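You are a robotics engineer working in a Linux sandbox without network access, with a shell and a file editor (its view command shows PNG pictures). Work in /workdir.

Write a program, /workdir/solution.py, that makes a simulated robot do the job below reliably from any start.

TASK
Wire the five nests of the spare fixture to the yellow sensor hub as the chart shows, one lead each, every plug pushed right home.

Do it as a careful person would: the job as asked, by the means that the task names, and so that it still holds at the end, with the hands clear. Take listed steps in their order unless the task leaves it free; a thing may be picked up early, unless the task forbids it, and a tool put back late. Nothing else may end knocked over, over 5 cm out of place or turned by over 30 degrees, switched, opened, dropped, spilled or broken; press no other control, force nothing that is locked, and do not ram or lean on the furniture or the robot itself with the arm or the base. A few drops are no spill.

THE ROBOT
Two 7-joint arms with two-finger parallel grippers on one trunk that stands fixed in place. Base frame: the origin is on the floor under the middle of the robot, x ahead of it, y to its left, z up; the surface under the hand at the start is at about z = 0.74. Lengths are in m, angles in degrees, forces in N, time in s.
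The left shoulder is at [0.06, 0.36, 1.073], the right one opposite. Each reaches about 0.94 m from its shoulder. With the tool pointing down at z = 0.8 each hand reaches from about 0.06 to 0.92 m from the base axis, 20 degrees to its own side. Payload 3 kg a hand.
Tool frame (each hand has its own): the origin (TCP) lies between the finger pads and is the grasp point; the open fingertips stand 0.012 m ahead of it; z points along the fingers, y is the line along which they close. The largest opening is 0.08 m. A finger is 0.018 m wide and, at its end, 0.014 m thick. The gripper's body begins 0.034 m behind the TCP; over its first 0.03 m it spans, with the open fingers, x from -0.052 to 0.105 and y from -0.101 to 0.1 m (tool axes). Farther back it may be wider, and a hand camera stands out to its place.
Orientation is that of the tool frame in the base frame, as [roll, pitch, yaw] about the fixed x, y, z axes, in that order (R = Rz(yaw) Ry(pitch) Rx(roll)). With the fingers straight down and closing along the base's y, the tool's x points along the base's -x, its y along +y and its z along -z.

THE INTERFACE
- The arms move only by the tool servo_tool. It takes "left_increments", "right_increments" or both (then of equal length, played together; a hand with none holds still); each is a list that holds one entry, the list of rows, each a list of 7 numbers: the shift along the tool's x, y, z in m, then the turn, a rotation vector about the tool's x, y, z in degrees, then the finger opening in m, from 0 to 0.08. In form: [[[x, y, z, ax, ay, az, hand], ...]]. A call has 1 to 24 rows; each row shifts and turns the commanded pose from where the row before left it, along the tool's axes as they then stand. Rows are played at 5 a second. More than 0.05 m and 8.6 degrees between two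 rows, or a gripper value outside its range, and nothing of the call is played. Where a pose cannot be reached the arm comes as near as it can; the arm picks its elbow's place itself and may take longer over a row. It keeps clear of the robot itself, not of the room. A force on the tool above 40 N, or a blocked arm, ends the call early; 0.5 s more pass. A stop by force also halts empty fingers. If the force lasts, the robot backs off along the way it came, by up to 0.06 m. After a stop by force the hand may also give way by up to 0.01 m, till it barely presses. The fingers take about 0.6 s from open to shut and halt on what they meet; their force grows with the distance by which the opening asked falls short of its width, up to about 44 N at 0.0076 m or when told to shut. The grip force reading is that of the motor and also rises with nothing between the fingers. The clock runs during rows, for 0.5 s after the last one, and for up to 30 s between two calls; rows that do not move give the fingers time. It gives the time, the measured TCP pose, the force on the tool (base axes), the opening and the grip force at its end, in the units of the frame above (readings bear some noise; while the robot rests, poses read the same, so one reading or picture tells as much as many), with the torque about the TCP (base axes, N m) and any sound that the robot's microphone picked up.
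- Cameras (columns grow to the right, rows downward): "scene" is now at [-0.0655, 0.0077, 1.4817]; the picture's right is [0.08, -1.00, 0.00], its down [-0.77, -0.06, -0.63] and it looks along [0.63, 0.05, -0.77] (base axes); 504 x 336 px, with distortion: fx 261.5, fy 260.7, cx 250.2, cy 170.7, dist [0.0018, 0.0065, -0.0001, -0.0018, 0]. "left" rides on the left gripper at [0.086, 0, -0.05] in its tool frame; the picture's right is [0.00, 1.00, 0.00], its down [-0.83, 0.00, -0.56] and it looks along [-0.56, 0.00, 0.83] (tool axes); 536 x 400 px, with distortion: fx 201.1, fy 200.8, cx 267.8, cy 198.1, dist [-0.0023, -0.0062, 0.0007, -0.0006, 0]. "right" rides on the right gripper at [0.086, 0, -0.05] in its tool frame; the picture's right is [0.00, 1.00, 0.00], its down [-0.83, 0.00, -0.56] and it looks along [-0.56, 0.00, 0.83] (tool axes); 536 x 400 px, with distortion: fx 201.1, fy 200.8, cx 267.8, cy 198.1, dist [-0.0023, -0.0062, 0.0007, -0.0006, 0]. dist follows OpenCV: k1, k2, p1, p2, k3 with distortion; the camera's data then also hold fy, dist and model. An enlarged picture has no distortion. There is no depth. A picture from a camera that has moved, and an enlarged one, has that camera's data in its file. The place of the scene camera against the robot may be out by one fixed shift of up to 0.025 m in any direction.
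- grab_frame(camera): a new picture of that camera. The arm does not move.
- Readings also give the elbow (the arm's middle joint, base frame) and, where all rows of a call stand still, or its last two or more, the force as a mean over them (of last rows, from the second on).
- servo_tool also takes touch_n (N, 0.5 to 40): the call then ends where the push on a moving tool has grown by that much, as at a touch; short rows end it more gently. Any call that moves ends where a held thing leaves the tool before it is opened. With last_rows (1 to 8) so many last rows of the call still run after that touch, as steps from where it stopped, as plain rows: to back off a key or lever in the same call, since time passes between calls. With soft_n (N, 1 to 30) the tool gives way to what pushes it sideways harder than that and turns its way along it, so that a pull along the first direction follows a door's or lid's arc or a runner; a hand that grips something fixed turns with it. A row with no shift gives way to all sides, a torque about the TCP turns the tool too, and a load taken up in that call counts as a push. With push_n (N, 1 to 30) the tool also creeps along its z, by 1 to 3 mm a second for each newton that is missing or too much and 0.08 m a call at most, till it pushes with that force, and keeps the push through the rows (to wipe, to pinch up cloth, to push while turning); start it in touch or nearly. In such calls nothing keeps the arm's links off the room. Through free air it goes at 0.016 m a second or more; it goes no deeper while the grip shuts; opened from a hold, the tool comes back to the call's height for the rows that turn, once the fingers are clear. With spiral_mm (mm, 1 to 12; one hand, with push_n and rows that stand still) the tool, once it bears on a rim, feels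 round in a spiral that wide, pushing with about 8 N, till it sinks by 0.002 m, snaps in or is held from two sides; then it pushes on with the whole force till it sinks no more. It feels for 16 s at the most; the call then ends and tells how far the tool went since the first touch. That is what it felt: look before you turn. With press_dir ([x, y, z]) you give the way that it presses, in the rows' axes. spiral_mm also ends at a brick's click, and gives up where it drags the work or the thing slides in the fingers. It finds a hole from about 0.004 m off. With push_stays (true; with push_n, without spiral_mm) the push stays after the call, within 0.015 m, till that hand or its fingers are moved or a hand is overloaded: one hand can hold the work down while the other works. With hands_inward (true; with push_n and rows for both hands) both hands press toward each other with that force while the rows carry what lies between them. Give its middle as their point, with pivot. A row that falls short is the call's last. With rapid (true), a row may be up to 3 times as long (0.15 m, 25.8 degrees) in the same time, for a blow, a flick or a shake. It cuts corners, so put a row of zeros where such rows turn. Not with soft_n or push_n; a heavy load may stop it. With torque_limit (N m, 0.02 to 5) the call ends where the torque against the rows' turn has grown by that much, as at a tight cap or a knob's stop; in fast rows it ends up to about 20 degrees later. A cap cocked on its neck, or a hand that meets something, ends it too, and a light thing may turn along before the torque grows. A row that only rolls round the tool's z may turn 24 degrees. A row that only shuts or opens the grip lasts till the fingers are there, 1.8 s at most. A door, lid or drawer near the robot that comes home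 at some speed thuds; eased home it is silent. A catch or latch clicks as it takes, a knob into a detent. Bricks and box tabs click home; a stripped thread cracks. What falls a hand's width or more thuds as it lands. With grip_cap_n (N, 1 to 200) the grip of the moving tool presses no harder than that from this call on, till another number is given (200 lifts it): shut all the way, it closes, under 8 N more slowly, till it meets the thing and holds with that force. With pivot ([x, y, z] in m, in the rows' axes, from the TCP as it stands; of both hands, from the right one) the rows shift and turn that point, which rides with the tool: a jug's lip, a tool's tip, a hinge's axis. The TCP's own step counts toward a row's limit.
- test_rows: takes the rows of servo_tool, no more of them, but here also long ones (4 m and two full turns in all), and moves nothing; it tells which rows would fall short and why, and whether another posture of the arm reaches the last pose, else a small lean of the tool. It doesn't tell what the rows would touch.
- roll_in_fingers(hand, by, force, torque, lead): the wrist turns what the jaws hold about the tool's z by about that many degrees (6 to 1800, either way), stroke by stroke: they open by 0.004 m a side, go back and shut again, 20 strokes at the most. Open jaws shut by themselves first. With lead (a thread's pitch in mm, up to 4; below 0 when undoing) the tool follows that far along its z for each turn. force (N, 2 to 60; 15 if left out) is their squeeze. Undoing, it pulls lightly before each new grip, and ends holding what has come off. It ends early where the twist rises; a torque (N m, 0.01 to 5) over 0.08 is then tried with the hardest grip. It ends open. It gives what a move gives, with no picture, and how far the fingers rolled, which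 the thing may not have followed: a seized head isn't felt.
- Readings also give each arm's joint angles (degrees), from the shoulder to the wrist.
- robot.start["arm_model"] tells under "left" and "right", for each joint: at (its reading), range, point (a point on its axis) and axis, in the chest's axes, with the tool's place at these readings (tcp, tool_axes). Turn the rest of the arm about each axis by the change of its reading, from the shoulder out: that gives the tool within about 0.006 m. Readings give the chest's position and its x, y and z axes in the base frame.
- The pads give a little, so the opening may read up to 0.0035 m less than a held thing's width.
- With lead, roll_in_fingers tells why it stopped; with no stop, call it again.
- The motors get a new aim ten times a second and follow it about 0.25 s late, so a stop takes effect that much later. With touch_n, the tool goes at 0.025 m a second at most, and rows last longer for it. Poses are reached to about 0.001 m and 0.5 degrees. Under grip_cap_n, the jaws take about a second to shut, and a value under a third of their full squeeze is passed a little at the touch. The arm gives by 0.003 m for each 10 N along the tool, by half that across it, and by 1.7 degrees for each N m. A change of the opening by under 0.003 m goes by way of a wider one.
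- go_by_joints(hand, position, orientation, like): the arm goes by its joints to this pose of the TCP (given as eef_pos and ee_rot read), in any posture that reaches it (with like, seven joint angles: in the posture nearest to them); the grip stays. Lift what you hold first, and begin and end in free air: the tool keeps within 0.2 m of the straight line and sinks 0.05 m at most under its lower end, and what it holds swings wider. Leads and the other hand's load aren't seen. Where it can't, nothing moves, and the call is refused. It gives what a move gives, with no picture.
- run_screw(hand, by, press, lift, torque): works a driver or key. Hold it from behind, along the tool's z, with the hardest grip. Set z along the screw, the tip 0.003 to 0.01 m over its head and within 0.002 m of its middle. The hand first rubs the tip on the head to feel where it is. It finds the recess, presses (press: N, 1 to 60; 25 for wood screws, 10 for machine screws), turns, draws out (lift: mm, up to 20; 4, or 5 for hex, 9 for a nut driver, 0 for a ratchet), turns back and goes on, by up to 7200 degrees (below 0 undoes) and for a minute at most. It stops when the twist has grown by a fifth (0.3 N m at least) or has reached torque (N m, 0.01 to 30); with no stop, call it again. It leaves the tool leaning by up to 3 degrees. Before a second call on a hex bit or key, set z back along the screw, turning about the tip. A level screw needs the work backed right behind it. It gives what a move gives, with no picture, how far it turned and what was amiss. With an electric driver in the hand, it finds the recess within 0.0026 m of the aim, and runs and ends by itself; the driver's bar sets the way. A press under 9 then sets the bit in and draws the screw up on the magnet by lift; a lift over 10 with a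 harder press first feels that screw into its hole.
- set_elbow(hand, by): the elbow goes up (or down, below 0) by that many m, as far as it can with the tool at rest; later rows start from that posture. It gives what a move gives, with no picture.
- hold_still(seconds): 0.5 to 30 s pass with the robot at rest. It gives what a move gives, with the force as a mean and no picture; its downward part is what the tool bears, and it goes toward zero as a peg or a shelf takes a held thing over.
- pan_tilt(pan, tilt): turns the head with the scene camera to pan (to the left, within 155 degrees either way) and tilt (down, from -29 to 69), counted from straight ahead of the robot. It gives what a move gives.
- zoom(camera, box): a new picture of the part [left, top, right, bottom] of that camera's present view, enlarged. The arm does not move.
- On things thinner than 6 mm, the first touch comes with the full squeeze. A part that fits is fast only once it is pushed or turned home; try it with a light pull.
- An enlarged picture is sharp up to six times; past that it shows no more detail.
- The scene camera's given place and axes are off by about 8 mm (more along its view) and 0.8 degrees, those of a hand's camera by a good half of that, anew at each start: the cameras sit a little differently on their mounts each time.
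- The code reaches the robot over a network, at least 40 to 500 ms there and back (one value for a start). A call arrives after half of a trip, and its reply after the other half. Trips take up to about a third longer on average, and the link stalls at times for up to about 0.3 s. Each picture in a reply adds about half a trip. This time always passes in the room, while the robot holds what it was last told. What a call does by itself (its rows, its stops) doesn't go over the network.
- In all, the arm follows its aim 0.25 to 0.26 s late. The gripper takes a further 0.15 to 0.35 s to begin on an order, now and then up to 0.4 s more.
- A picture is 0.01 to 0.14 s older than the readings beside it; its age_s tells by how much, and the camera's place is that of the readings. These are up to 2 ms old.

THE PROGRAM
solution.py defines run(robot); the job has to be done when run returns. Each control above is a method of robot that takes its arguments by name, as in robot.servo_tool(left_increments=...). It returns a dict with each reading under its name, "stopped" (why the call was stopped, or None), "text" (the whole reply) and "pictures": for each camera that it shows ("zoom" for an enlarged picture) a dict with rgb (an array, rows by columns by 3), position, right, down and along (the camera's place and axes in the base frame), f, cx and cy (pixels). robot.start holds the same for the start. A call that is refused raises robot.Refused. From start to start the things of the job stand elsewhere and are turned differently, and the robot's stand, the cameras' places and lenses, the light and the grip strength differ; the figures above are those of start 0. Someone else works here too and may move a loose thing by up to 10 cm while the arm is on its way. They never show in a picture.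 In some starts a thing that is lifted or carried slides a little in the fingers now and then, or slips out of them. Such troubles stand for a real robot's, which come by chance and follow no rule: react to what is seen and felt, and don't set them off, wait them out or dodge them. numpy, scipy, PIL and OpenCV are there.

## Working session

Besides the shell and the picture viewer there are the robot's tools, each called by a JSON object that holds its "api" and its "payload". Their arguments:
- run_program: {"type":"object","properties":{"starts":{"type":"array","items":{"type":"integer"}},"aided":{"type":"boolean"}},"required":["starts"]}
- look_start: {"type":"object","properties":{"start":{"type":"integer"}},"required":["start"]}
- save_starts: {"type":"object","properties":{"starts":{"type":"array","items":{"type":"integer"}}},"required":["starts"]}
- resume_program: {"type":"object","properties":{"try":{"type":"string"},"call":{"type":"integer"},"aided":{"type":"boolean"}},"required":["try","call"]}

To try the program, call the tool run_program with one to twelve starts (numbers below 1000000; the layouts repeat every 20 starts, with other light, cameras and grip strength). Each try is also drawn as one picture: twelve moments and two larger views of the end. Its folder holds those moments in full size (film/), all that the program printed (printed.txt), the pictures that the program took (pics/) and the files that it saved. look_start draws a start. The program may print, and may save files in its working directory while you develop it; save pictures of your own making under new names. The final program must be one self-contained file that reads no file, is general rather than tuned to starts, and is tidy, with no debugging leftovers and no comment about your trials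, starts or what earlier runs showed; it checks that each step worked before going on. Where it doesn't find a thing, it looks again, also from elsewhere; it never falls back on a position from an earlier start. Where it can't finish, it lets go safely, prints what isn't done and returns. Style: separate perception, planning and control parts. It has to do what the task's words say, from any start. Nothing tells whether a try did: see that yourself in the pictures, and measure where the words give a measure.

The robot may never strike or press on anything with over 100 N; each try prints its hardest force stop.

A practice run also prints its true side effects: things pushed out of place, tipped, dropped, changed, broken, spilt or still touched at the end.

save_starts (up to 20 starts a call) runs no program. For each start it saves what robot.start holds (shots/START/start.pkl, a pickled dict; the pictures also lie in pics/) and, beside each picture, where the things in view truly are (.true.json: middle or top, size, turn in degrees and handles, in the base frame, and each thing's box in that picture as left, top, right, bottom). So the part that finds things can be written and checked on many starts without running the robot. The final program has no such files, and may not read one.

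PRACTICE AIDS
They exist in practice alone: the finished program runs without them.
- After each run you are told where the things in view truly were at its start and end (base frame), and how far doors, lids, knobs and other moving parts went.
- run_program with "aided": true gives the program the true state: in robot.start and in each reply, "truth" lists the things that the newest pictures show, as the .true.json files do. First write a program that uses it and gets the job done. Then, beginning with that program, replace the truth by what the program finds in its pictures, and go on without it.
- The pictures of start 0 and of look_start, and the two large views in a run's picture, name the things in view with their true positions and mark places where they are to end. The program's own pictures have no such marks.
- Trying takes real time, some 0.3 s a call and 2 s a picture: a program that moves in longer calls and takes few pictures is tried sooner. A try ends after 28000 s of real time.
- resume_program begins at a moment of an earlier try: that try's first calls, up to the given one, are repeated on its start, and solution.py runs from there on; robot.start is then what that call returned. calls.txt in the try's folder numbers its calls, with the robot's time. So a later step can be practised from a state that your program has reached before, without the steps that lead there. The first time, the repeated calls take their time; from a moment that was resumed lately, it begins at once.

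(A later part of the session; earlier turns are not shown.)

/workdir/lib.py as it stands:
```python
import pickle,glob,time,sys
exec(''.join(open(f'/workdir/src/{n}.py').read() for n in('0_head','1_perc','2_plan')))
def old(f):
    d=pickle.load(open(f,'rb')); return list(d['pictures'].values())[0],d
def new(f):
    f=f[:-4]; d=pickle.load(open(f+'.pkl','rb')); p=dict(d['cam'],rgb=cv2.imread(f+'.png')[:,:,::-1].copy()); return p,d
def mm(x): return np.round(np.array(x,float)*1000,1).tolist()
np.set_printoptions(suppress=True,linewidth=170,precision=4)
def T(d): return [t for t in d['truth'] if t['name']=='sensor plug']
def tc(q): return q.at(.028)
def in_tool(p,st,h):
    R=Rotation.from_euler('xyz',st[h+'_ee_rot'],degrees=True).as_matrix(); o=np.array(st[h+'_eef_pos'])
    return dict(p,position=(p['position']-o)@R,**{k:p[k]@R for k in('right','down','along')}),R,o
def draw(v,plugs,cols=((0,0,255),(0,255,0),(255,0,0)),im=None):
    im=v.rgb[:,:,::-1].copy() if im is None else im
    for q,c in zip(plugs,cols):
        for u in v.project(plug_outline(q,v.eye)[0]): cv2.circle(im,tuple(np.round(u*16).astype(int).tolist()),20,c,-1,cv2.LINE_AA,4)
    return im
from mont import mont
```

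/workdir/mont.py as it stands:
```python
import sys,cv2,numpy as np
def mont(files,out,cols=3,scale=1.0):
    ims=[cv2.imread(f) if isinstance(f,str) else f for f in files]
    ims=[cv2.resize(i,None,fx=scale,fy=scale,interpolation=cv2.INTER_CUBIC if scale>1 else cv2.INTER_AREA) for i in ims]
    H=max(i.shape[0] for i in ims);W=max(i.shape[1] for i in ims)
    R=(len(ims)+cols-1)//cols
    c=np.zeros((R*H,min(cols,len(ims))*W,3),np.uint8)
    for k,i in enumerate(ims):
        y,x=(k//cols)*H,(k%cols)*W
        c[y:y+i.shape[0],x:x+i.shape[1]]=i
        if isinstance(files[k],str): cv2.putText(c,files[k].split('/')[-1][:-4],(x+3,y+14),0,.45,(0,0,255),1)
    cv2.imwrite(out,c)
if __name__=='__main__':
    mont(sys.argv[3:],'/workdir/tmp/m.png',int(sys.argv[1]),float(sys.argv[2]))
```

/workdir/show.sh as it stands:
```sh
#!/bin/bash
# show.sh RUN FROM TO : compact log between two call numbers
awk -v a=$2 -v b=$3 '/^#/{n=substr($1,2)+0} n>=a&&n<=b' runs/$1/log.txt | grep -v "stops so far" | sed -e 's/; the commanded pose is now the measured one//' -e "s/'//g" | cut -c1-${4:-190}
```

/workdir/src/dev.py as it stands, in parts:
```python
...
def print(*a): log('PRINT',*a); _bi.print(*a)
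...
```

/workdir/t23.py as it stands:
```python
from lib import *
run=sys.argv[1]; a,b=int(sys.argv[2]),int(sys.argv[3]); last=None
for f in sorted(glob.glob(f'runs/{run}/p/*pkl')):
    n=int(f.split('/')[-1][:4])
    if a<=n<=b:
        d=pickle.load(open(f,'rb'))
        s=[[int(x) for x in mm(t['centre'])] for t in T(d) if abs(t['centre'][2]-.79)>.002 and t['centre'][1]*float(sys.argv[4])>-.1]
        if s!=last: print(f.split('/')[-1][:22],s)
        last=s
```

```bash
cd /workdir && grep -h WEIGH runs/028_*/log.txt | awk '{print $3}' | sort -n | tr '\n' ' '; echo; grep -h CROSS runs/028_*/log.txt | python3 -c "
import sys,re,numpy as np
e=[];n=0
for l in sys.stdin:
    m=re.search(r'err(\[.*?\])',l)
    if m: e.append(np.linalg.norm(eval(m.group(1))))
    else: n+=1
print(len(e),'none',n,np.percentile(e,[50,90,99,100]).round(1))"; grep -h TURN runs/028_*/log.txt | awk '{print $2}' | sort | uniq -c; grep -c "thud" runs/028_*/log.txt | tr '\n' ' '; echo; grep -c '"pop"\|pop' runs/028_*/log.txt | tr '\n' ' '; echo; grep -h "TEXT" runs/028_*/log.txt | cut -c1-90 | sed 's/[0-9.]\+/N/g' | sort | uniq -c | sort -rn | head -20; grep -n "PRINT" runs/028_*/log.txt | grep -v "All five" | cut -c1-140
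```

```text
0.34 0.36 0.36 0.37 0.37 0.37 0.38 0.38 0.38 0.4 0.4 0.4 0.4 0.4 0.4 0.41 0.41 0.41 0.42 0.42 0.43 0.43 0.43 0.44 0.44 0.44 0.44 0.44 0.44 0.45 0.45 0.45 0.45 0.46 0.46 0.46 0.46 0.46 0.47 0.47 0.47 0.47 0.48 0.48 0.48 0.49 0.49 0.5 0.5 0.5 0.51 0.51 0.52 0.52 0.52 0.53 0.56 0.56 0.58 0.63 0.73 0.87 0.89 0.91 0.96 
123 none 0 [1.  1.9 6.4 9.3]
      4 0
      4 100
    106 30
      9 70
runs/028_start141/log.txt:0 runs/028_start142/log.txt:0 runs/028_start144/log.txt:0 runs/028_start148/log.txt:0 runs/028_start149/log.txt:0 runs/028_start156/log.txt:1 runs/028_start158/log.txt:1 runs/028_start159/log.txt:0 runs/028_start162/log.txt:0 runs/028_start178/log.txt:0 runs/028_start182/log.txt:0 runs/028_start198/log.txt:0 
runs/028_start141/log.txt:0 runs/028_start142/log.txt:0 runs/028_start144/log.txt:0 runs/028_start148/log.txt:0 runs/028_start149/log.txt:0 runs/028_start156/log.txt:0 runs/028_start158/log.txt:0 runs/028_start159/log.txt:0 runs/028_start162/log.txt:0 runs/028_start178/log.txt:0 runs/028_start182/log.txt:0 runs/028_start198/log.txt:0 
    120    TEXT heard: snap
     71    TEXT stopped in row N (left hand): touch
     67    TEXT stopped in row N (right hand): touch
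     61    TEXT stopped in row N (left hand): it sank and bears again, or is held from two sides; 
     60    TEXT stopped in row N (right hand): it sank and bears again, or is held from two sides;
     28    TEXT the left tool went since the first touch: [-N, N, -N]
     17    TEXT the left tool went since the first touch: [N, N, -N]
     16    TEXT the right tool went since the first touch: [N, -N, -N]
     16    TEXT the right tool went since the first touch: [-N, N, -N]
     15    TEXT the right tool went since the first touch: [-N, -N, -N]
     13    TEXT the right tool went since the first touch: [N, N, -N]
     11    TEXT the left tool went since the first touch: [-N, -N, -N]
      5    TEXT the left tool went since the first touch: [N, -N, -N]
      2    TEXT left hand out of reach, approached as far as the arm can: row N (row N: joint N at
      2    TEXT heard: thud
      1    TEXT left hand out of reach, approached as far as the arm can: row N (row N: the arm 
runs/028_start141/log.txt:35:PRINT nest 3 to hub E: the lead is caught fast
runs/028_start142/log.txt:158:PRINT nest 3 to hub E: a second lead has come up with the first
runs/028_start156/log.txt:82:PRINT nest 3 to hub E: the caught plug does not lie well in the fingers
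runs/028_start156/log.txt:313:PRINT nest 4 to hub B: from close by, no plug is seen to hang still
runs/028_start156/log.txt:341:PRINT nest 4 to hub B: the caught plug does not lie well in the fingers
runs/028_start158/log.txt:52:PRINT nest 3 to hub E: a second lead has come up with the first
runs/028_start158/log.txt:432:PRINT nest 1 to hub D: the caught plug does not lie well in the fingers
runs/028_start162/log.txt:156:PRINT nest 3 to hub E: a second lead has come up with the first
runs/028_start178/log.txt:53:PRINT nest 3 to hub E: a second lead has come up with the first
runs/028_start178/log.txt:524:PRINT nest 5 to hub C: no plug hangs at the station
runs/028_start178/log.txt:550:PRINT nest 5 to hub C: from close by, no plug is seen to hang still
runs/028_start198/log.txt:52:PRINT nest 3 to hub E: a second lead has come up with the first
```

```bash
cd /workdir && for r in runs/028_*; do echo -n "${r:14} "; grep -h WEIGH $r/log.txt | awk '{printf "%s%s ",substr($2,1,1),$3}'; echo; done; grep -B2 "thud" runs/028_*/log.txt | cut -c1-170; grep CROSS runs/028_*/log.txt | python3 -c "
import sys,re,numpy as np
for l in sys.stdin:
    if np.linalg.norm(eval(re.search(r'err(\[.*?\])',l).group(1)))>3: print(l[5:].strip())"; sed -n '505,556p' runs/028_start178/log.txt | cut -c1-150 | grep -v park; grep -h -B1 "out of reach" runs/028_*/log.txt | cut -c1-220
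```

```text
141 l0.46 l0.4 r0.45 r0.56 l0.4 
142 r0.47 l0.89 l0.48 r0.44 l0.4 l0.36 
144 l0.43 l0.41 r0.37 l0.47 r0.41 
148 l0.53 r0.52 r0.48 l0.44 l0.4 
149 r0.37 l0.45 r0.5 l0.49 l0.42 
156 l0.47 r0.34 r0.51 l0.37 l0.48 
158 l0.91 r0.44 r0.41 l0.45 l0.38 l0.42 
159 r0.43 r0.49 l0.38 l0.5 l0.36 
162 r0.43 l0.73 l0.44 r0.38 l0.51 l0.63 
178 l0.96 r0.58 r0.46 l0.46 l0.46 l0.56 
182 r0.44 l0.4 l0.52 l0.52 r0.5 
198 l0.87 r0.4 r0.45 l0.46 l0.47 l0.44 
runs/028_start156/log.txt-#228 t441.0 pick/check_single/hold_up/park/glide  L2 [451,500,1100] F[0,-1,0] g80.0 J[-1,-25,-16,139,-7,65,-103]
runs/028_start156/log.txt-#229 t446.2 pick/check_single/hold_up/glide  R23 [507,-275,1441] F[0,1,0] g14.1 J[67,-58,-39,127,-9,34,-205]
runs/028_start156/log.txt:   TEXT heard: thud
--
runs/028_start158/log.txt-#371 t812.8 pick/check_single/hold_up/glide  L19 [569,266,1399] F[0,-1,0] g13.8 J[54,-37,-36,119,8,40,-144]
runs/028_start158/log.txt-#372 t817.2 pick/check_single/hold_up/glide  L19 [558,237,1440] F[0,-1,0] g13.8 J[83,-57,-48,120,-26,32,-194]
runs/028_start158/log.txt:   TEXT heard: thud
028_start141/log.txt: CROSS 0404 [540.1, -209.7, 1051.8] err[4.9, 4.1, -0.1] ax[-0.25, -0.14]
028_start141/log.txt: CROSS 0541 [483.9, -248.0, 1050.8] err[2.8, 5.0, -0.2] ax[-0.01, -0.06]
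028_start141/log.txt: CROSS 0676 [487.1, 263.2, 1035.3] err[-0.9, 3.3, -0.7] ax[-0.02, 0.06]
028_start142/log.txt: CROSS 0422 [569.0, -176.3, 1067.6] err[2.1, 3.5, -0.4] ax[0.02, -0.19]
028_start148/log.txt: CROSS 0113 [524.8, 213.8, 1057.9] err[-6.3, 6.9, -0.1] ax[-0.07, 0.02]
028_start158/log.txt: CROSS 0744 [487.3, 258.9, 1035.1] err[2.3, -2.0, 0.1] ax[-0.01, 0.05]
028_start159/log.txt: CROSS 0119 [575.6, -174.5, 1057.7] err[-2.5, -4.6, -0.3] ax[-0.1, -0.11]
028_start178/log.txt: CROSS 0283 [515.9, -216.4, 1066.1] err[-3.2, -3.4, -0.9] ax[-0.06, -0.03]
028_start198/log.txt: CROSS 0283 [530.2, -209.6, 1044.1] err[5.2, 3.4, 0.1] ax[-0.04, 0.01]
#671 t1531.6 catch/grip  R3 [552,244,1013] F[0,0,0] g14.3 J[81,40,-44,99,-49,-11,63]
 HELD 0673 right [2.5, -0.4, 10.3] slant 22.2 tilt 35 true [2.2, 0.4, 11.0] tilt 32
#674 t1536.2 catch/glide  R8 [552,244,1028] F[0,0,0] g14.2 J[8,45,42,96,-65,-4,15]
#676 t1542.6 hand_over/glide  L21 [533,397,1210] F[0,1,0] g13.9 J[54,-52,-57,134,-2,51,-154] R21 [534,137,1209] F[0,1,0] g14.3 J[-34,42,93,109,-60,31,
#677 t1547.8 hand_over/glide  L22 [484,244,1084] F[0,0,-1] g13.8 J[66,-49,-67,152,41,39,-110] R22 [558,298,1439] F[0,1,0] g14.3 J[18,47,76,49,-77,42,-
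#678 t1549.6 hand_over/grip  L3 [484,244,1084] F[-1,0,0] g25.9 J[66,-49,-67,152,41,39,-110]
#680 t1553.9 hand_over/grip  L3 [484,244,1084] F[0,0,0] g79.9 J[66,-49,-67,152,41,39,-110]
#682 t1558.2 catch/sight_plug/glide  L11 [481,366,1113] F[-1,1,0] g79.9 J[45,-28,-51,132,8,74,-83]
 HANG 0684 None []
#685 t1562.2 catch/sight_plug/glide  L4 [482,366,1198] F[0,0,-1] g79.9 J[45,-30,-47,121,9,85,-78]
 HANG 0687 None []
#688 t1566.7 catch/sight_plug/glide  L6 [416,396,1086] F[0,0,1] g79.9 J[36,-40,-49,143,1,74,-83]
 HANG 0690 None []
#691 t1571.2 catch/sight_plug/glide  L4 [414,396,1179] F[0,0,0] g79.9 J[35,-42,-43,132,3,86,-78]
 HANG 0693 None []
#694 t1575.8 catch/sight_plug/glide  L5 [525,414,1167] F[0,1,0] g79.9 J[51,-19,-61,115,12,85,-89]
 HANG 0696 None []
#697 t1580.4 catch/sight_plug/glide  L6 [480,387,1276] F[0,0,0] g79.9 J[46,-28,-48,108,9,96,-76]
 HANG 0699 None []
PRINT nest 5 to hub C: no plug hangs at the station
#704 t1593.2 catch/sight_plug/glide  L9 [483,367,1197] F[0,0,1] g79.9 J[1,-18,-13,120,24,90,-93]
 HANG 0706 [424.9, 263.4, 1194.6] err[-100.5, -140.7, 25.7] ax[-0.45, -0.05] exp[483.1, 244.0, 1145.5] 
#707 t1597.8 catch/sight_plug/glide  L6 [415,397,1087] F[0,0,1] g79.9 J[-2,-26,-16,142,20,79,-102]
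 HANG 0709 None []
#710 t1602.3 catch/sight_plug/glide  L4 [414,395,1178] F[-1,0,0] g79.9 J[-1,-29,-15,131,20,91,-96]
 HANG 0712 None []
#713 t1607.0 catch/sight_plug/glide  L5 [525,414,1166] F[1,1,-1] g79.9 J[1,-8,-18,114,24,89,-99]
 HANG 0715 [562.5, 163.2, 1021.7] err[1.6, 5.2, -9.3] ax[0.09, 0.02] exp[483.1, 244.0, 1055.5] 
#716 t1613.5 catch/measure_plug/watch_plug/glide  L15 [571,238,1049] F[0,0,0] g79.9 J[10,0,-6,123,34,65,-92]
 HANG 0718 None [([0.53, 0.223, 1.025], 20)]
 HANG 0720 [548.8, 189.9, 1026.3] err[-1.3, 5.1, -0.7] ax[-0.06, 0.19] 
 HANG 0722 [534.9, 210.0, 1025.3] err[-0.2, -0.7, 0.3] ax[-0.13, 0.24] 
 HANG 0724 [537.1, 204.6, 1025.2] err[0.0, -0.2, 0.2] ax[-0.12, 0.22] 
 HANG 0726 [552.3, 184.5, 1027.0] err[2.2, -3.4, 0.0] ax[-0.04, 0.14] 
 HANG 0728 [550.6, 184.1, 1026.9] err[0.6, -1.8, -0.1] ax[-0.05, 0.14] 
 HANG 0730 [544.0, 188.3, 1026.1] err[-0.1, 0.5, 0.1] ax[-0.08, 0.16] 
 HANG 0732 [546.6, 190.3, 1026.3] err[0.6, 0.5, 0.3] ax[-0.06, 0.2] 
 HANG 0734 [546.1, 193.0, 1025.9] err[-0.0, 0.2, -0.0] ax[-0.07, 0.17] 
#735 t1639.1 catch/measure_plug/watch_plug/glide  L8 [518,262,1053] F[0,-1,0] g79.9 J[9,-16,-4,143,38,47,-71]
 HANG 0737 None [([0.474, 0.226, 1.02], 7)]
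 HANG 0739 None [([0.474, 0.226, 1.02], 7)]
 HANG 0741 None [([0.474, 0.226, 1.02], 7)]
 HANG 0743 None [([0.474, 0.226, 1.02], 7)]
PRINT nest 5 to hub C: from close by, no plug is seen to hang still
#746 t1653.9 catch/sight_plug/glide  L9 [416,395,1085] F[0,-1,1] g79.9 J[0,-26,-17,143,20,78,-101]
 HANG 0748 [490.5, 279.5, 1014.8] err[11.5, -12.5, -1.2] ax[0.04, -0.05] exp[483.1, 244.0, 1055.5] 
#749 t1658.7 catch/measure_plug/watch_plug/glide  L7 [500,352,1041] F[0,1,0] g79.9 J[5,-9,-15,134,28,69,-102]
 HANG 0751 [475.0, 297.8, 1017.1] err[-2.1, -2.0, 0.1] ax[-0.13, 0.22] 
 HANG 0753 None [([0.542, 0.263, 1.012], 10)]
#414 t826.0 carry/glide  L15 [548,-234,1341] F[-1,1,0] g14.3 J[33,14,19,86,-14,22,-126] R15 [538,-284,1117] F[0,1,0] g13.8 J[5,-16,-1,132,18,57,-105]
   TEXT left hand out of reach, approached as far as the arm can: row 10 (row 10: the arm would meet the other arm; short by 0.007 m and 3.0 degrees)
--
#824 t1809.7 plug_in/push_home/press {'push_n': 22, 'spiral_mm': 4} L8 [477,-30,807] F[1,-1,0] g14.2 J[15,31,27,124,-88,31,117]
   TEXT left hand out of reach, approached as far as the arm can: row 8 (row 8: joint 7 at its end (1 is at the shoulder); short by 0.0 m and 0.0 degrees)
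--
#828 t1815.0 plug_in/push_home/press {'push_n': 30} L8 [477,-30,805] F[-3,4,11] g14.2 J[15,31,27,124,-89,31,118]
   TEXT left hand out of reach, approached as far as the arm can: row 2 (row 2: joint 7 at its end (1 is at the shoulder); short by 0.0 m and 0.0 degrees)
```

```bash
cd /workdir && python3 t23.py 028_start156 200 240 -1 | cut -c1-170; ./show.sh 028_start156 222 231 150 | grep -v TEXT; python3 t23.py 028_start158 30 385 1 | cut -c1-190 | awk 'NR<6 || /table_views|take_plug/ || /^03[78]/'; ./show.sh 028_start158 365 374 150 | grep -v TEXT; a=runs/028_start156/p; b=runs/028_start158/p; python3 mont.py 4 0.62 $(ls $a/02[01]*take_plug*png | tail -1) $(ls $a/0[34]*table_views*png | sed -n 2p) $(ls $b/03[4-6]*table_views*png | head -1) $(ls $b/03[4-6]*take_plug*png | tail -1) $(ls $b/0[45]*table_views*png | head -1) $(ls runs/028_start142/p/0[12]*table_views*png | sed -n '1p;3p') runs/028_start178/p/0684*png
```

```text
0211_pick-table_views_ [[568, -386, 747], [498, -391, 747], [658, -469, 747], [592, -492, 747]]
0235_catch-sight_plug_ [[590, -396, 747], [518, -394, 748], [512, -269, 1446], [505, -286, 980]]
#222 t412.0 pick/take_plug/close_on_table/glide {touch_n: 3} R11 [650,-468,753] F[0,0,0] g28.2 J[-2,39,-7,113,9,27,-185]
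#223 t413.6 pick/take_plug/close_on_table/grip  R3 [650,-468,753] F[0,0,0] g14.2 J[-2,39,-7,113,9,27,-185]
#225 t419.7 pick/lift/glide {touch_n: 5} R11 [650,-469,853] F[1,1,0] g14.1 J[0,27,-9,116,7,37,-184]
#226 t429.9 pick/lift/glide {touch_n: 5} R22 [626,-470,1067] F[0,0,0] g14.1 J[-1,0,-10,123,3,45,-182]
#227 t440.0 pick/lift/glide {touch_n: 5} R22 [600,-471,1280] F[0,-1,-1] g14.1 J[-1,-15,-10,113,2,58,-181]
#228 t441.0 pick/check_single/hold_up/park/glide  L2 [451,500,1100] F[0,-1,0] g80.0 J[-1,-25,-16,139,-7,65,-103]
#229 t446.2 pick/check_single/hold_up/glide  R23 [507,-275,1441] F[0,1,0] g14.1 J[67,-58,-39,127,-9,34,-205]
 WEIGH right 0.34
0030_g-survey-measure_ [[788, 441, 747], [728, 406, 747], [565, 344, 747], [497, 332, 748], [557, 260, 747], [482, 270, 747]]
0077_pick-table_views_ [[788, 441, 748], [728, 405, 748], [844, 327, 748], [686, 359, 748], [484, 392, 747], [560, 428, 748]]
0161_plug_in-in_finger [[788, 441, 748], [728, 405, 748], [844, 327, 748], [686, 359, 748], [484, 392, 747], [560, 428, 748], [568, -38, 932]]
0164_plug_in-in_finger [[788, 441, 748], [728, 405, 748], [844, 327, 748], [686, 359, 748], [484, 392, 747], [560, 428, 748], [567, -37, 863]]
0187_plug_in-in_finger [[788, 441, 748], [728, 405, 748], [844, 327, 748], [686, 359, 748], [484, 392, 747], [560, 428, 748]]
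0350_pick-table_views_ [[788, 441, 748], [728, 405, 748], [844, 327, 748], [686, 359, 748], [484, 392, 747], [560, 428, 748]]
0378_catch-sight_plug_ [[788, 441, 748], [728, 406, 748], [559, 217, 965], [560, 235, 1431], [489, 266, 748], [568, 170, 782]]
0381_catch-measure_plu [[788, 441, 748], [728, 406, 748], [561, 229, 964], [560, 235, 1431], [489, 266, 748], [568, 170, 782]]
0383_catch-measure_plu [[788, 441, 748], [728, 406, 748], [545, 238, 964], [560, 235, 1431], [489, 266, 748], [568, 170, 782]]
0385_catch-measure_plu [[788, 441, 748], [728, 406, 748], [553, 230, 964], [560, 235, 1431], [489, 266, 748], [568, 170, 782]]
#365 t777.9 pick/lift/glide {touch_n: 5} L11 [684,352,854] F[-1,0,0] g13.8 J[-1,30,1,110,-1,39,77]
#366 t788.1 pick/lift/glide {touch_n: 5} L22 [642,353,1066] F[1,1,-1] g13.8 J[-1,0,1,122,0,44,76]
#367 t798.4 pick/lift/glide {touch_n: 5} L22 [600,353,1279] F[0,0,-1] g13.8 J[-1,-17,1,115,0,57,76]
#368 t799.4 pick/check_single/hold_up/park/glide  R2 [450,-500,1100] F[0,0,-1] g80.1 J[-7,-24,-11,139,-5,65,-104]
#369 t803.9 pick/check_single/hold_up/glide  L19 [590,325,1319] F[1,0,0] g13.8 J[13,-21,-10,115,9,55,-1]
#370 t808.3 pick/check_single/hold_up/glide  L19 [578,296,1359] F[0,0,-1] g13.8 J[31,-27,-23,117,13,50,-75]
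#371 t812.8 pick/check_single/hold_up/glide  L19 [569,266,1399] F[0,-1,0] g13.8 J[54,-37,-36,119,8,40,-144]
#372 t817.2 pick/check_single/hold_up/glide  L19 [558,237,1440] F[0,-1,0] g13.8 J[83,-57,-48,120,-26,32,-194]
 WEIGH left 0.45
```

View /workdir/tmp/m.png

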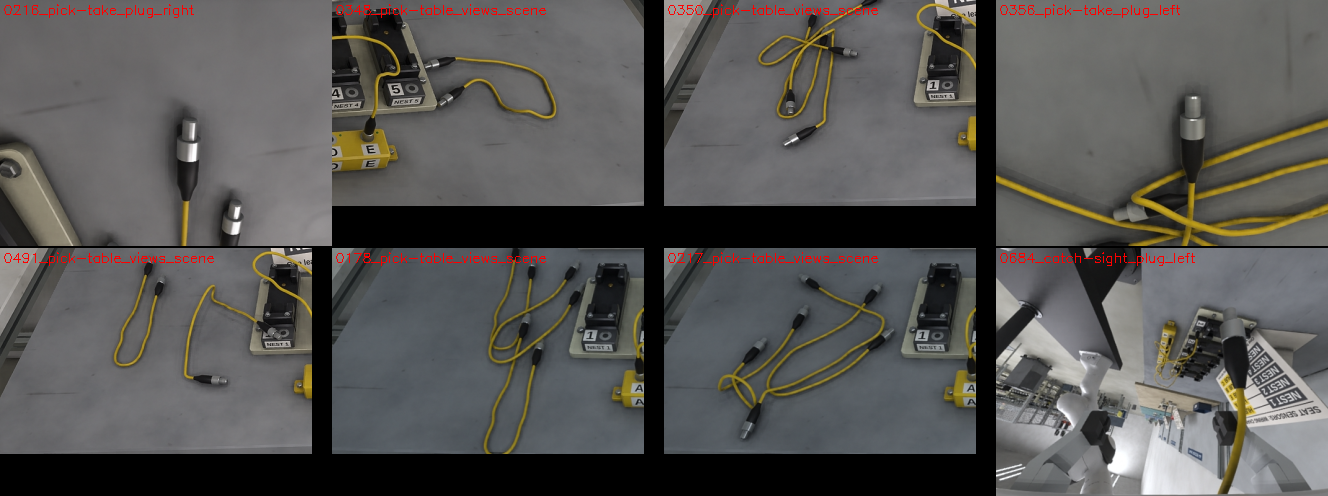

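```bash
cd /workdir && sed -n '28,35p' runs/028_start141/log.txt | cut -c1-170; for x in "156 82" "156 341" "158 432"; do set -- $x; echo "-- $1"; sed -n "$(($2-14)),$(($2-4))p" runs/028_start$1/log.txt | grep -v "HANG" | cut -c1-150; done; echo; sed -n '298,313p' runs/028_start156/log.txt | cut -c1-130; grep -h "HELD" runs/028_*/log.txt | grep -c None; echo; for r in runs/028_*; do awk '/ TURN 100| TURN 70/{t=$2} t&&/hand_over\/glide/{print FILENAME, t, $0; t=0}' $r/log.txt | sed 's/runs.028_start//;s/.log.txt//' | grep -o "^[0-9]* [0-9]*\|J\[[^]]*\]" | tr '\n' ' '; done; echo
```

```text
#48 t91.3 pick/take_plug/close_on_table/glide {'touch_n': 3} R11 [756,-266,762] F[0,0,0] g29.6 J[2,51,4,88,6,38,-172]
#50 t95.0 pick/take_plug/close_on_table/glide {'touch_n': 3} R10 [756,-266,757] F[0,1,1] g29.6 J[2,52,4,88,6,38,-172]
#51 t96.6 pick/take_plug/close_on_table/grip  R3 [758,-274,757] F[3,-12,-1] g13.8 J[2,52,4,88,6,38,-173]
#53 t99.2 pick/lift/glide {'touch_n': 5} R11 [759,-273,760] F[1,-2,0] g13.7 J[2,51,4,88,6,38,-173]
   TEXT stopped in row 4 (right hand): touch
#55 t101.3 pick/lift/glide  R2 [758,-272,777] F[0,0,-1] g13.7 J[2,49,4,89,6,39,-172]
#56 t103.3 pick/lift/grip  R3 [758,-273,777] F[0,-1,-1] g29.7 J[1,49,4,89,6,39,-172]
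PRINT nest 3 to hub E: the lead is caught fast
-- 156
#104 t200.6 catch/measure_plug/watch_plug/glide  L8 [422,286,1068] F[0,0,0] g80.0 J[14,-47,-5,170,11,26,-49]
 CROSS 0110 [483.0, 248.7, 1040.5] err[0.0, -0.2, 0.5] ax[-0.04, 0.04]
 TURN 30 -0.06 -0.06
#111 t206.1 catch/glide  L2 [421,289,1067] F[0,0,0] g80.0 J[14,-47,-5,171,11,26,-49]
#112 t208.7 catch/glide  L10 [466,236,1050] F[0,1,0] g80.0 J[16,-30,1,162,11,20,-42]
#113 t211.5 catch/glide  L8 [484,249,1050] F[0,-1,0] g32.1 J[16,-28,-1,160,11,20,-45]
#114 t213.3 catch/grip  L3 [484,250,1050] F[0,0,-1] g14.3 J[16,-28,-1,160,11,20,-45]
 HELD 0116 left [10.4, 0.1, 7.6] slant 41.2 tilt 19 true [5.0, 0.0, 11.8] tilt 11
-- 156
#450 t851.0 catch/measure_plug/watch_plug/glide  R8 [426,-333,1060] F[1,1,0] g79.9 J[-1,-45,4,170,32,30,-71]
 CROSS 0456 [486.7, -292.4, 1033.3] err[-0.7, -0.2, 0.4] ax[-0.38, 0.17]
 TURN 0 -0.36 -0.14
#457 t857.9 catch/glide  R8 [452,-358,1060] F[-1,0,1] g79.9 J[5,-34,-14,157,28,45,-105]
#458 t860.5 catch/glide  R10 [467,-290,1041] F[0,0,0] g79.9 J[16,-29,-14,158,42,37,-108]
#459 t863.3 catch/glide  R8 [489,-292,1040] F[0,0,0] g32.0 J[17,-24,-15,154,43,37,-110]
#460 t865.0 catch/grip  R3 [488,-293,1040] F[0,0,0] g14.6 J[17,-24,-15,154,43,37,-110]
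 HELD 0462 right [-0.9, 0.6, 20.5] slant 25.2 tilt 13 true [-0.4, 0.5, 20.8] tilt 12
-- 158
#558 t1189.4 catch/measure_plug/watch_plug/glide  L8 [467,270,1094] F[1,0,0] g80.0 J[28,-39,-19,161,-8,26,-33]
 CROSS 0564 [529.7, 229.9, 1067.6] err[-0.1, 0.4, -0.2] ax[0.21, 0.44]
 TURN 30 0.06 0.06
#565 t1195.2 catch/glide  L2 [467,270,1094] F[0,1,0] g80.0 J[28,-39,-19,161,-8,25,-33]
#566 t1197.8 catch/glide  L10 [511,213,1075] F[-1,0,0] g80.0 J[31,-23,-14,151,-7,25,-27]
#567 t1200.6 catch/glide  L8 [528,227,1075] F[0,1,-1] g32.4 J[32,-21,-17,149,-6,25,-30]
#568 t1202.5 catch/grip  L3 [528,227,1075] F[1,0,0] g14.3 J[32,-21,-17,149,-6,25,-30]
 HELD 0570 left [0.3, 0.6, 10.9] slant 36.3 tilt 16 true [0.6, 0.1, 11.0] tilt 19

#403 t797.4 catch/sight_plug/glide  R11 [430,-364,1106] F[0,0,-1] g79.9 J[24,-48,-33,157,2,49,-84]
 HANG 0405 [561.0, -241.2, 1092.8] err[99.7, 131.9, 31.8] ax[-0.25, 0.1] exp[470.1, -247.9, 1055.5] 
#406 t801.4 catch/sight_plug/glide  R4 [428,-363,1198] F[0,0,0] g79.9 J[25,-50,-28,146,3,62,-79]
 HANG 0408 [515.7, -311.8, 1191.1] err[51.0, 79.1, 48.1] ax[0.32, -0.12] exp[470.1, -247.9, 1145.5] 
#409 t805.5 catch/sight_plug/glide  R6 [483,-414,1088] F[-1,0,0] g79.9 J[30,-37,-44,148,5,46,-93]
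 HANG 0411 None []
#412 t808.7 catch/sight_plug/glide  R4 [482,-413,1177] F[0,0,-1] g79.9 J[28,-40,-38,139,4,59,-87]
 HANG 0414 None []
#415 t812.1 catch/sight_plug/glide  R5 [374,-395,1167] F[0,0,0] g79.9 J[17,-61,-30,154,1,66,-82]
 HANG 0417 [582.4, -211.7, 1031.5] err[64.9, -71.8, 240.7] ax[0.51, -0.14] exp[470.1, -247.9, 1055.5] 
#418 t818.2 catch/measure_plug/watch_plug/glide  R16 [549,-278,1058] F[0,0,0] g79.9 J[46,-20,-41,144,20,32,-90]
 HANG 0420 None [([0.513, -0.273, 1.016], 16)]
 HANG 0422 None [([0.513, -0.273, 1.016], 16)]
 HANG 0424 None [([0.513, -0.273, 1.016], 16)]
 HANG 0426 None [([0.513, -0.273, 1.016], 16)]
PRINT nest 4 to hub B: from close by, no plug is seen to hang still
0

141 100 J[-12,4,59,113,22,18,-127] J[55,-51,-57,133,-1,51,-154] 142 70 J[66,-48,-62,129,-3,46,-150] J[6,4,35,110,30,22,-137] 148 70 J[54,-52,-57,134,-2,51,-153] J[2,3,45,113,24,18,-128] 156 70 J[27,0,25,116,20,15,-119] J[46,-60,-54,138,-5,56,-154] 156 70 J[10,1,41,115,17,16,-118] J[48,-62,-55,138,-8,57,-152] 158 100 J[64,-66,-61,133,-21,54,-139] J[15,2,32,112,26,19,-130] 158 70 J[55,-53,-57,134,-3,51,-153] J[-5,3,52,113,22,18,-126] 162 100 J[64,-46,-61,129,0,45,-153] J[-14,6,57,110,25,21,-134] 162 70 J[68,-50,-63,129,-7,46,-148] J[0,5,42,110,29,22,-137] 178 70 J[55,-52,-57,134,-3,51,-153] J[13,3,33,112,27,19,-130] 182 70 J[66,-47,-62,129,-2,46,-151] J[11,4,30,110,32,23,-138] 198 70 J[57,-55,-58,134,-6,51,-150] J[-35,34,90,111,-48,25,-78] 
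```

```bash
cd /workdir && ./show.sh 028_start178 760 845 200 | grep -v "HANG\|TEXT" | cut -c1-175 | awk 'NR<45'; grep -h "push_home/press" runs/02[78]_*/log.txt | grep spiral | grep -o "[LR]8 \[[^]]*\].*J\[[^]]*\]" | python3 -c "
import sys,re,numpy as np
rows=[(l[0],eval(re.search(r'8 (\[.*?\])',l).group(1)),eval(re.search(r'J(\[.*?\])',l).group(1))) for l in sys.stdin]
print(len(rows))
for h,p,j in rows:
    if j[6]>80 or j[6]<-200 or abs(j[4])>55 or j[5]<-15: print(h,p,j)"
```

```text
#768 t1683.7 catch/measure_plug/watch_plug/glide  L8 [497,346,1040] F[0,0,0] g79.9 J[4,-19,-11,146,35,51,-79]
 CROSS 0774 [526.4, 275.9, 1012.5] err[0.4, -0.9, -0.4] ax[-0.0, 0.2]
 TURN 100 -0.23 -0.04
#775 t1694.2 catch/glide  L18 [452,271,1040] F[-1,0,0] g79.9 J[-11,-38,32,167,33,19,11]
#776 t1696.9 catch/glide  L9 [519,295,1022] F[0,0,0] g79.9 J[-18,-21,34,160,30,4,8]
#777 t1700.0 catch/glide  L8 [525,274,1020] F[1,0,0] g31.4 J[-22,-20,40,158,27,4,13]
#778 t1701.8 catch/grip  L3 [525,274,1020] F[0,-1,0] g14.3 J[-22,-20,40,158,27,4,13]
 HELD 0780 left [3.1, 0.3, 12.9] slant 29.3 tilt 11 true [2.1, 0.1, 13.4] tilt 12
#781 t1707.2 catch/glide  L13 [525,274,1028] F[1,-1,0] g14.3 J[-4,-16,13,147,32,35,-45]
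#782 t1710.5 catch/glide  L13 [525,273,1036] F[0,0,0] g14.3 J[-1,-6,0,132,37,66,-100]
#784 t1715.2 carry/glide  L13 [534,397,1179] F[0,0,-1] g14.3 J[-10,-15,0,121,17,75,-55] R13 [534,137,1181] F[0,0,0] g14.3 J[-24,49,93,98,-52,58,-130]
#785 t1719.8 carry/glide  L19 [463,-16,1069] F[0,0,0] g14.3 J[-7,-4,51,124,-4,51,46] R19 [571,-228,1073] F[0,1,1] g14.3 J[-63,49,97,110,-42,89,-133]
#786 t1721.8 carry/glide  L6 [462,-16,949] F[0,0,0] g14.3 J[-4,10,48,131,-28,36,65] R6 [571,-228,964] F[0,-1,-1] g14.3 J[-53,56,83,108,-42,89,-134]
#787 t1723.0 plug_in/glide  R2 [571,-228,944] F[0,1,0] g14.3 J[-53,57,81,109,-44,87,-133]
#790 t1726.5 plug_in/glide  R5 [570,-227,871] F[0,0,0] g14.3 J[-50,61,74,110,-49,82,-133]
 HELD 0792 right [3.0, -0.5, 10.3] slant 21.7 tilt 1 true [1.7, -0.3, 10.2] tilt 3
#793 t1731.4 plug_in/push_home/glide  R8 [569,-229,828] F[0,0,-1] g14.3 J[-48,63,70,111,-52,77,-133]
#795 t1734.4 plug_in/push_home/glide {touch_n: 4} R5 [570,-227,817] F[-1,0,0] g14.3 J[-48,65,69,110,-53,77,-132]
#797 t1736.9 plug_in/push_home/glide {touch_n: 4} R2 [569,-227,816] F[1,1,0] g14.3 J[-48,65,69,110,-54,77,-132]
#798 t1747.0 plug_in/push_home/press {push_n: 22, spiral_mm: 4} R8 [570,-226,801] F[0,1,1] g14.3 J[-47,65,67,110,-53,75,-132]
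#800 t1750.5 plug_in/push_home/meets_pull/glide {touch_n: 3.5} R11 [570,-226,801] F[0,1,-1] g14.3 J[-47,65,67,110,-53,75,-132]
#802 t1754.2 plug_in/push_home/press {push_n: 18} R8 [570,-226,801] F[-4,-2,19] g14.3 J[-46,65,67,109,-53,76,-132]
#804 t1757.9 plug_in/withdraw/grip  R3 [570,-226,801] F[-1,0,0] g28.0 J[-46,65,67,109,-53,76,-132]
#805 t1760.8 plug_in/withdraw/glide {touch_n: 6} R8 [596,-226,822] F[1,-1,1] g28.0 J[-44,64,67,104,-51,78,-134]
#806 t1763.9 plug_in/withdraw/glide {touch_n: 4} R9 [616,-227,857] F[1,0,0] g28.0 J[-52,57,71,117,-66,60,-126]
#807 t1769.6 plug_in/withdraw/rise/glide {touch_n: 4} R19 [615,-228,950] F[0,-1,0] g28.0 J[-58,52,82,117,-57,67,-129]
#808 t1775.4 plug_in/withdraw/rise/glide {touch_n: 4} R19 [615,-228,1043] F[0,-2,0] g28.0 J[-62,48,92,112,-50,76,-132]
#809 t1780.6 plug_in/withdraw/park/glide  R22 [448,-502,1091] F[1,0,-1] g80.3 J[-127,53,122,137,-43,81,-73]
#810 t1786.0 plug_in/withdraw/park go_by_joints{hand: right} R0 [450,-500,1100] F[0,0,1] g80.3 J[-7,-25,-11,139,-5,65,-105]
#813 t1790.3 plug_in/glide  L5 [479,-32,944] F[0,1,0] g14.2 J[6,12,38,130,-60,31,93]
#816 t1793.9 plug_in/glide  L5 [480,-30,874] F[0,1,1] g14.2 J[10,22,32,128,-76,30,107]
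 HELD 0818 left [3.0, 0.1, 12.9] slant 29.3 tilt 0 true [2.2, -0.1, 13.3] tilt 2
#819 t1798.7 plug_in/push_home/glide  L8 [480,-31,829] F[0,0,1] g14.2 J[13,28,29,125,-84,31,114]
#821 t1801.8 plug_in/push_home/glide {touch_n: 4} L5 [479,-32,819] F[-1,0,1] g14.2 J[14,30,28,125,-86,31,116]
#823 t1804.2 plug_in/push_home/glide {touch_n: 4} L2 [480,-30,818] F[0,0,0] g14.2 J[14,30,28,125,-87,31,116]
#824 t1809.7 plug_in/push_home/press {push_n: 22, spiral_mm: 4} L8 [477,-30,807] F[1,-1,0] g14.2 J[15,31,27,124,-88,31,117]
#826 t1812.5 plug_in/push_home/glide {touch_n: 8} L3 [477,-30,807] F[0,2,1] g14.2 J[15,31,28,124,-88,31,117]
#828 t1815.0 plug_in/push_home/press {push_n: 30} L8 [477,-30,805] F[-3,4,11] g14.2 J[15,31,27,124,-89,31,118]
#830 t1819.2 plug_in/glide  L10 [480,-31,941] F[1,0,0] g14.2 J[11,11,32,130,-60,30,94]
#833 t1822.8 plug_in/glide  L5 [480,-31,875] F[0,-1,1] g14.2 J[15,21,27,128,-74,28,106]
 HELD 0835 left [2.0, 0.1, 13.3] slant 27.0 tilt 2 true [2.0, 0.5, 12.8] tilt 2
#836 t1827.6 plug_in/push_home/glide  L8 [480,-30,828] F[0,0,1] g14.2 J[17,27,25,125,-79,28,109]
#838 t1830.5 plug_in/push_home/glide {touch_n: 4} L4 [478,-32,820] F[0,1,1] g14.2 J[18,29,24,125,-81,28,111]
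#840 t1832.9 plug_in/push_home/glide {touch_n: 4} L2 [480,-31,817] F[1,0,0] g14.2 J[18,29,24,124,-81,28,112]
234
R [432, -88, 803] [-27, 34, 58, 143, -105, 38, 119]
L [432, 128, 805] [-41, 38, 66, 148, -113, 43, 118]
L [430, 74, 805] [-82, -39, 116, 143, -69, -15, 119]
R [433, -34, 805] [100, 37, -55, 146, -28, -9, 84]
L [430, 20, 803] [90, 33, -50, 138, -68, -2, 119]
R [481, -138, 806] [-15, 24, 37, 140, -106, 23, 118]
L [484, 78, 803] [-18, 33, 49, 135, -106, 36, 119]
L [481, 24, 803] [-98, -34, 136, 137, -36, -4, 85]
R [481, -84, 806] [-1, 25, 30, 135, -98, 24, 118]
L [486, -31, 808] [40, 28, 1, 124, -81, 21, 117]
L [531, 128, 803] [6, 25, 14, 131, -103, 15, 118]
R [533, -88, 804] [21, 26, 3, 128, -95, 12, 117]
L [531, 74, 806] [21, 26, 6, 127, -95, 14, 118]
R [478, -86, 807] [16, 21, 12, 137, -63, 16, 89]
L [479, 128, 805] [0, 22, 22, 138, -99, 16, 116]
L [481, 73, 804] [22, 23, 7, 134, -93, 16, 119]
R [480, -34, 803] [46, 25, -11, 131, -84, 11, 119]
L [481, 20, 802] [43, 26, -8, 129, -83, 13, 118]
R [482, -238, 805] [-54, 34, 59, 147, -123, 31, 112]
L [484, -22, 804] [35, 28, 4, 125, -79, 20, 114]
L [478, -76, 806] [42, 31, 3, 119, -70, 23, 109]
R [483, -184, 803] [-37, 30, 52, 143, -118, 29, 119]
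L [482, -129, 804] [65, 37, -17, 114, -36, 15, 87]
R [528, -238, 802] [52, 30, -43, 146, -45, -19, 64]
L [530, -22, 807] [61, 34, -25, 122, -54, 7, 95]
R [531, -188, 802] [4, 24, 8, 133, -109, 9, 119]
L [532, 28, 804] [63, 33, -32, 126, -62, 0, 101]
L [529, -25, 805] [40, 32, -4, 119, -75, 15, 110]
R [533, -133, 805] [71, 37, -51, 135, -64, -14, 99]
R [481, -188, 805] [-44, 33, 58, 145, -121, 34, 119]
L [483, 28, 803] [71, 31, -37, 130, -77, 1, 119]
L [479, -26, 805] [36, 28, 4, 125, -64, 18, 99]
R [480, -134, 804] [-12, 24, 34, 139, -106, 22, 119]
L [483, -80, 805] [55, 32, -10, 119, -57, 16, 101]
R [432, -238, 805] [-69, 43, 71, 157, -128, 42, 110]
L [428, -20, 804] [78, 29, -36, 133, -68, 1, 118]
L [431, -77, 804] [39, 29, 10, 123, -69, 26, 111]
R [433, -184, 804] [-93, -34, 122, 162, -22, -28, 63]
L [429, -130, 806] [21, 39, 35, 115, -82, 41, 117]
R [430, -238, 807] [-107, -29, 130, 167, -14, -32, 45]
L [434, -22, 803] [1, 34, 44, 130, -91, 38, 119]
L [433, -76, 802] [37, 29, 12, 123, -73, 25, 114]
R [433, -184, 804] [-94, -34, 123, 162, -23, -28, 63]
L [427, -128, 804] [24, 37, 30, 116, -77, 36, 114]
R [578, -187, 806] [-3, 28, 17, 127, -113, 14, 119]
R [481, -137, 806] [-25, 29, 48, 140, -111, 30, 119]
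L [481, 78, 805] [-9, 28, 39, 135, -101, 28, 118]
L [483, 24, 805] [27, 25, 8, 130, -77, 17, 107]
R [481, -84, 804] [22, 22, 6, 135, -92, 13, 116]
R [484, -138, 805] [-30, 32, 52, 141, -113, 33, 119]
L [482, 78, 802] [-94, -38, 124, 140, -54, -14, 99]
L [486, 24, 802] [76, 33, -41, 130, -75, -1, 119]
R [482, -84, 804] [-13, 30, 42, 136, -104, 30, 118]
L [532, 128, 804] [7, 25, 13, 131, -103, 14, 118]
R [532, -88, 806] [24, 26, 1, 128, -90, 11, 113]
L [532, 74, 805] [27, 27, 0, 127, -90, 12, 114]
R [529, -34, 806] [41, 29, -11, 125, -79, 9, 111]
L [532, 20, 802] [69, 35, -35, 129, -41, -1, 84]
R [478, -188, 806] [-43, 33, 58, 145, -121, 33, 119]
L [480, 28, 802] [73, 31, -39, 131, -76, 0, 118]
L [482, -26, 805] [35, 28, 5, 125, -74, 19, 109]
R [479, -134, 806] [-24, 28, 47, 140, -110, 29, 119]
L [482, -81, 802] [43, 32, 3, 117, -69, 23, 109]
R [480, -88, 805] [-12, 28, 41, 136, -103, 29, 119]
L [482, 128, 804] [-30, 33, 53, 140, -113, 34, 119]
L [482, 74, 805] [-13, 31, 45, 135, -104, 33, 119]
R [482, -33, 804] [30, 25, 4, 130, -87, 17, 117]
L [483, 20, 804] [44, 26, -8, 129, -83, 13, 118]
R [482, -237, 804] [-43, 26, 50, 145, -123, 24, 118]
L [481, -22, 803] [47, 28, -7, 125, -79, 15, 118]
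L [482, -76, 802] [44, 32, 0, 118, -67, 20, 107]
R [476, -183, 806] [-38, 29, 54, 145, -117, 31, 118]
L [482, -130, 803] [62, 37, -13, 112, -44, 19, 93]
R [429, -238, 806] [-105, -30, 126, 166, -19, -31, 49]
L [432, -22, 805] [66, 26, -22, 132, -72, 10, 118]
L [434, -76, 803] [34, 30, 15, 123, -75, 28, 115]
R [429, -184, 805] [-90, -37, 121, 163, -20, -31, 64]
L [432, -130, 804] [51, 33, 3, 116, -69, 28, 115]
R [481, -138, 804] [-27, 30, 49, 140, -111, 30, 119]
L [483, 78, 804] [-15, 31, 45, 135, -104, 32, 119]
L [478, 25, 803] [35, 25, 0, 130, -85, 14, 116]
R [482, -83, 804] [-15, 31, 45, 136, -105, 32, 119]
L [484, -30, 802] [52, 29, -11, 124, -71, 14, 111]
L [536, 128, 807] [-2, 27, 24, 131, -105, 19, 117]
R [530, -88, 803] [74, 40, -51, 128, -79, -13, 119]
L [532, 76, 803] [65, 35, -41, 130, -66, -10, 103]
R [531, -34, 804] [42, 29, -11, 125, -71, 9, 102]
L [531, 128, 803] [12, 25, 8, 130, -102, 12, 118]
R [534, -88, 802] [26, 27, -1, 128, -87, 9, 109]
L [532, 74, 803] [27, 27, 0, 127, -91, 12, 115]
R [529, -35, 802] [29, 29, 1, 125, -72, 12, 101]
R [482, -136, 804] [-4, 22, 27, 139, -103, 21, 118]
L [483, 78, 804] [-20, 34, 51, 136, -108, 37, 119]
L [482, 24, 804] [76, 33, -41, 131, -71, 0, 115]
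R [480, -83, 805] [15, 22, 13, 135, -95, 17, 118]
L [477, -30, 807] [15, 31, 27, 124, -88, 31, 117]
L [479, -30, 803] [19, 31, 23, 124, -83, 28, 114]
L [532, 128, 802] [12, 25, 8, 130, -101, 12, 117]
R [533, -88, 803] [19, 26, 6, 128, -97, 14, 118]
L [531, 76, 807] [56, 31, -32, 127, -84, -3, 118]
R [531, -33, 803] [45, 29, -14, 125, -71, 10, 104]
L [532, 20, 802] [42, 30, -10, 123, -79, 10, 112]
R [482, -138, 804] [-21, 27, 43, 140, -109, 27, 119]
L [481, 79, 806] [-27, 39, 57, 137, -111, 41, 119]
L [479, 24, 805] [43, 25, -8, 131, -73, 11, 107]
L [483, -31, 802] [54, 29, -13, 125, -59, 13, 99]
```

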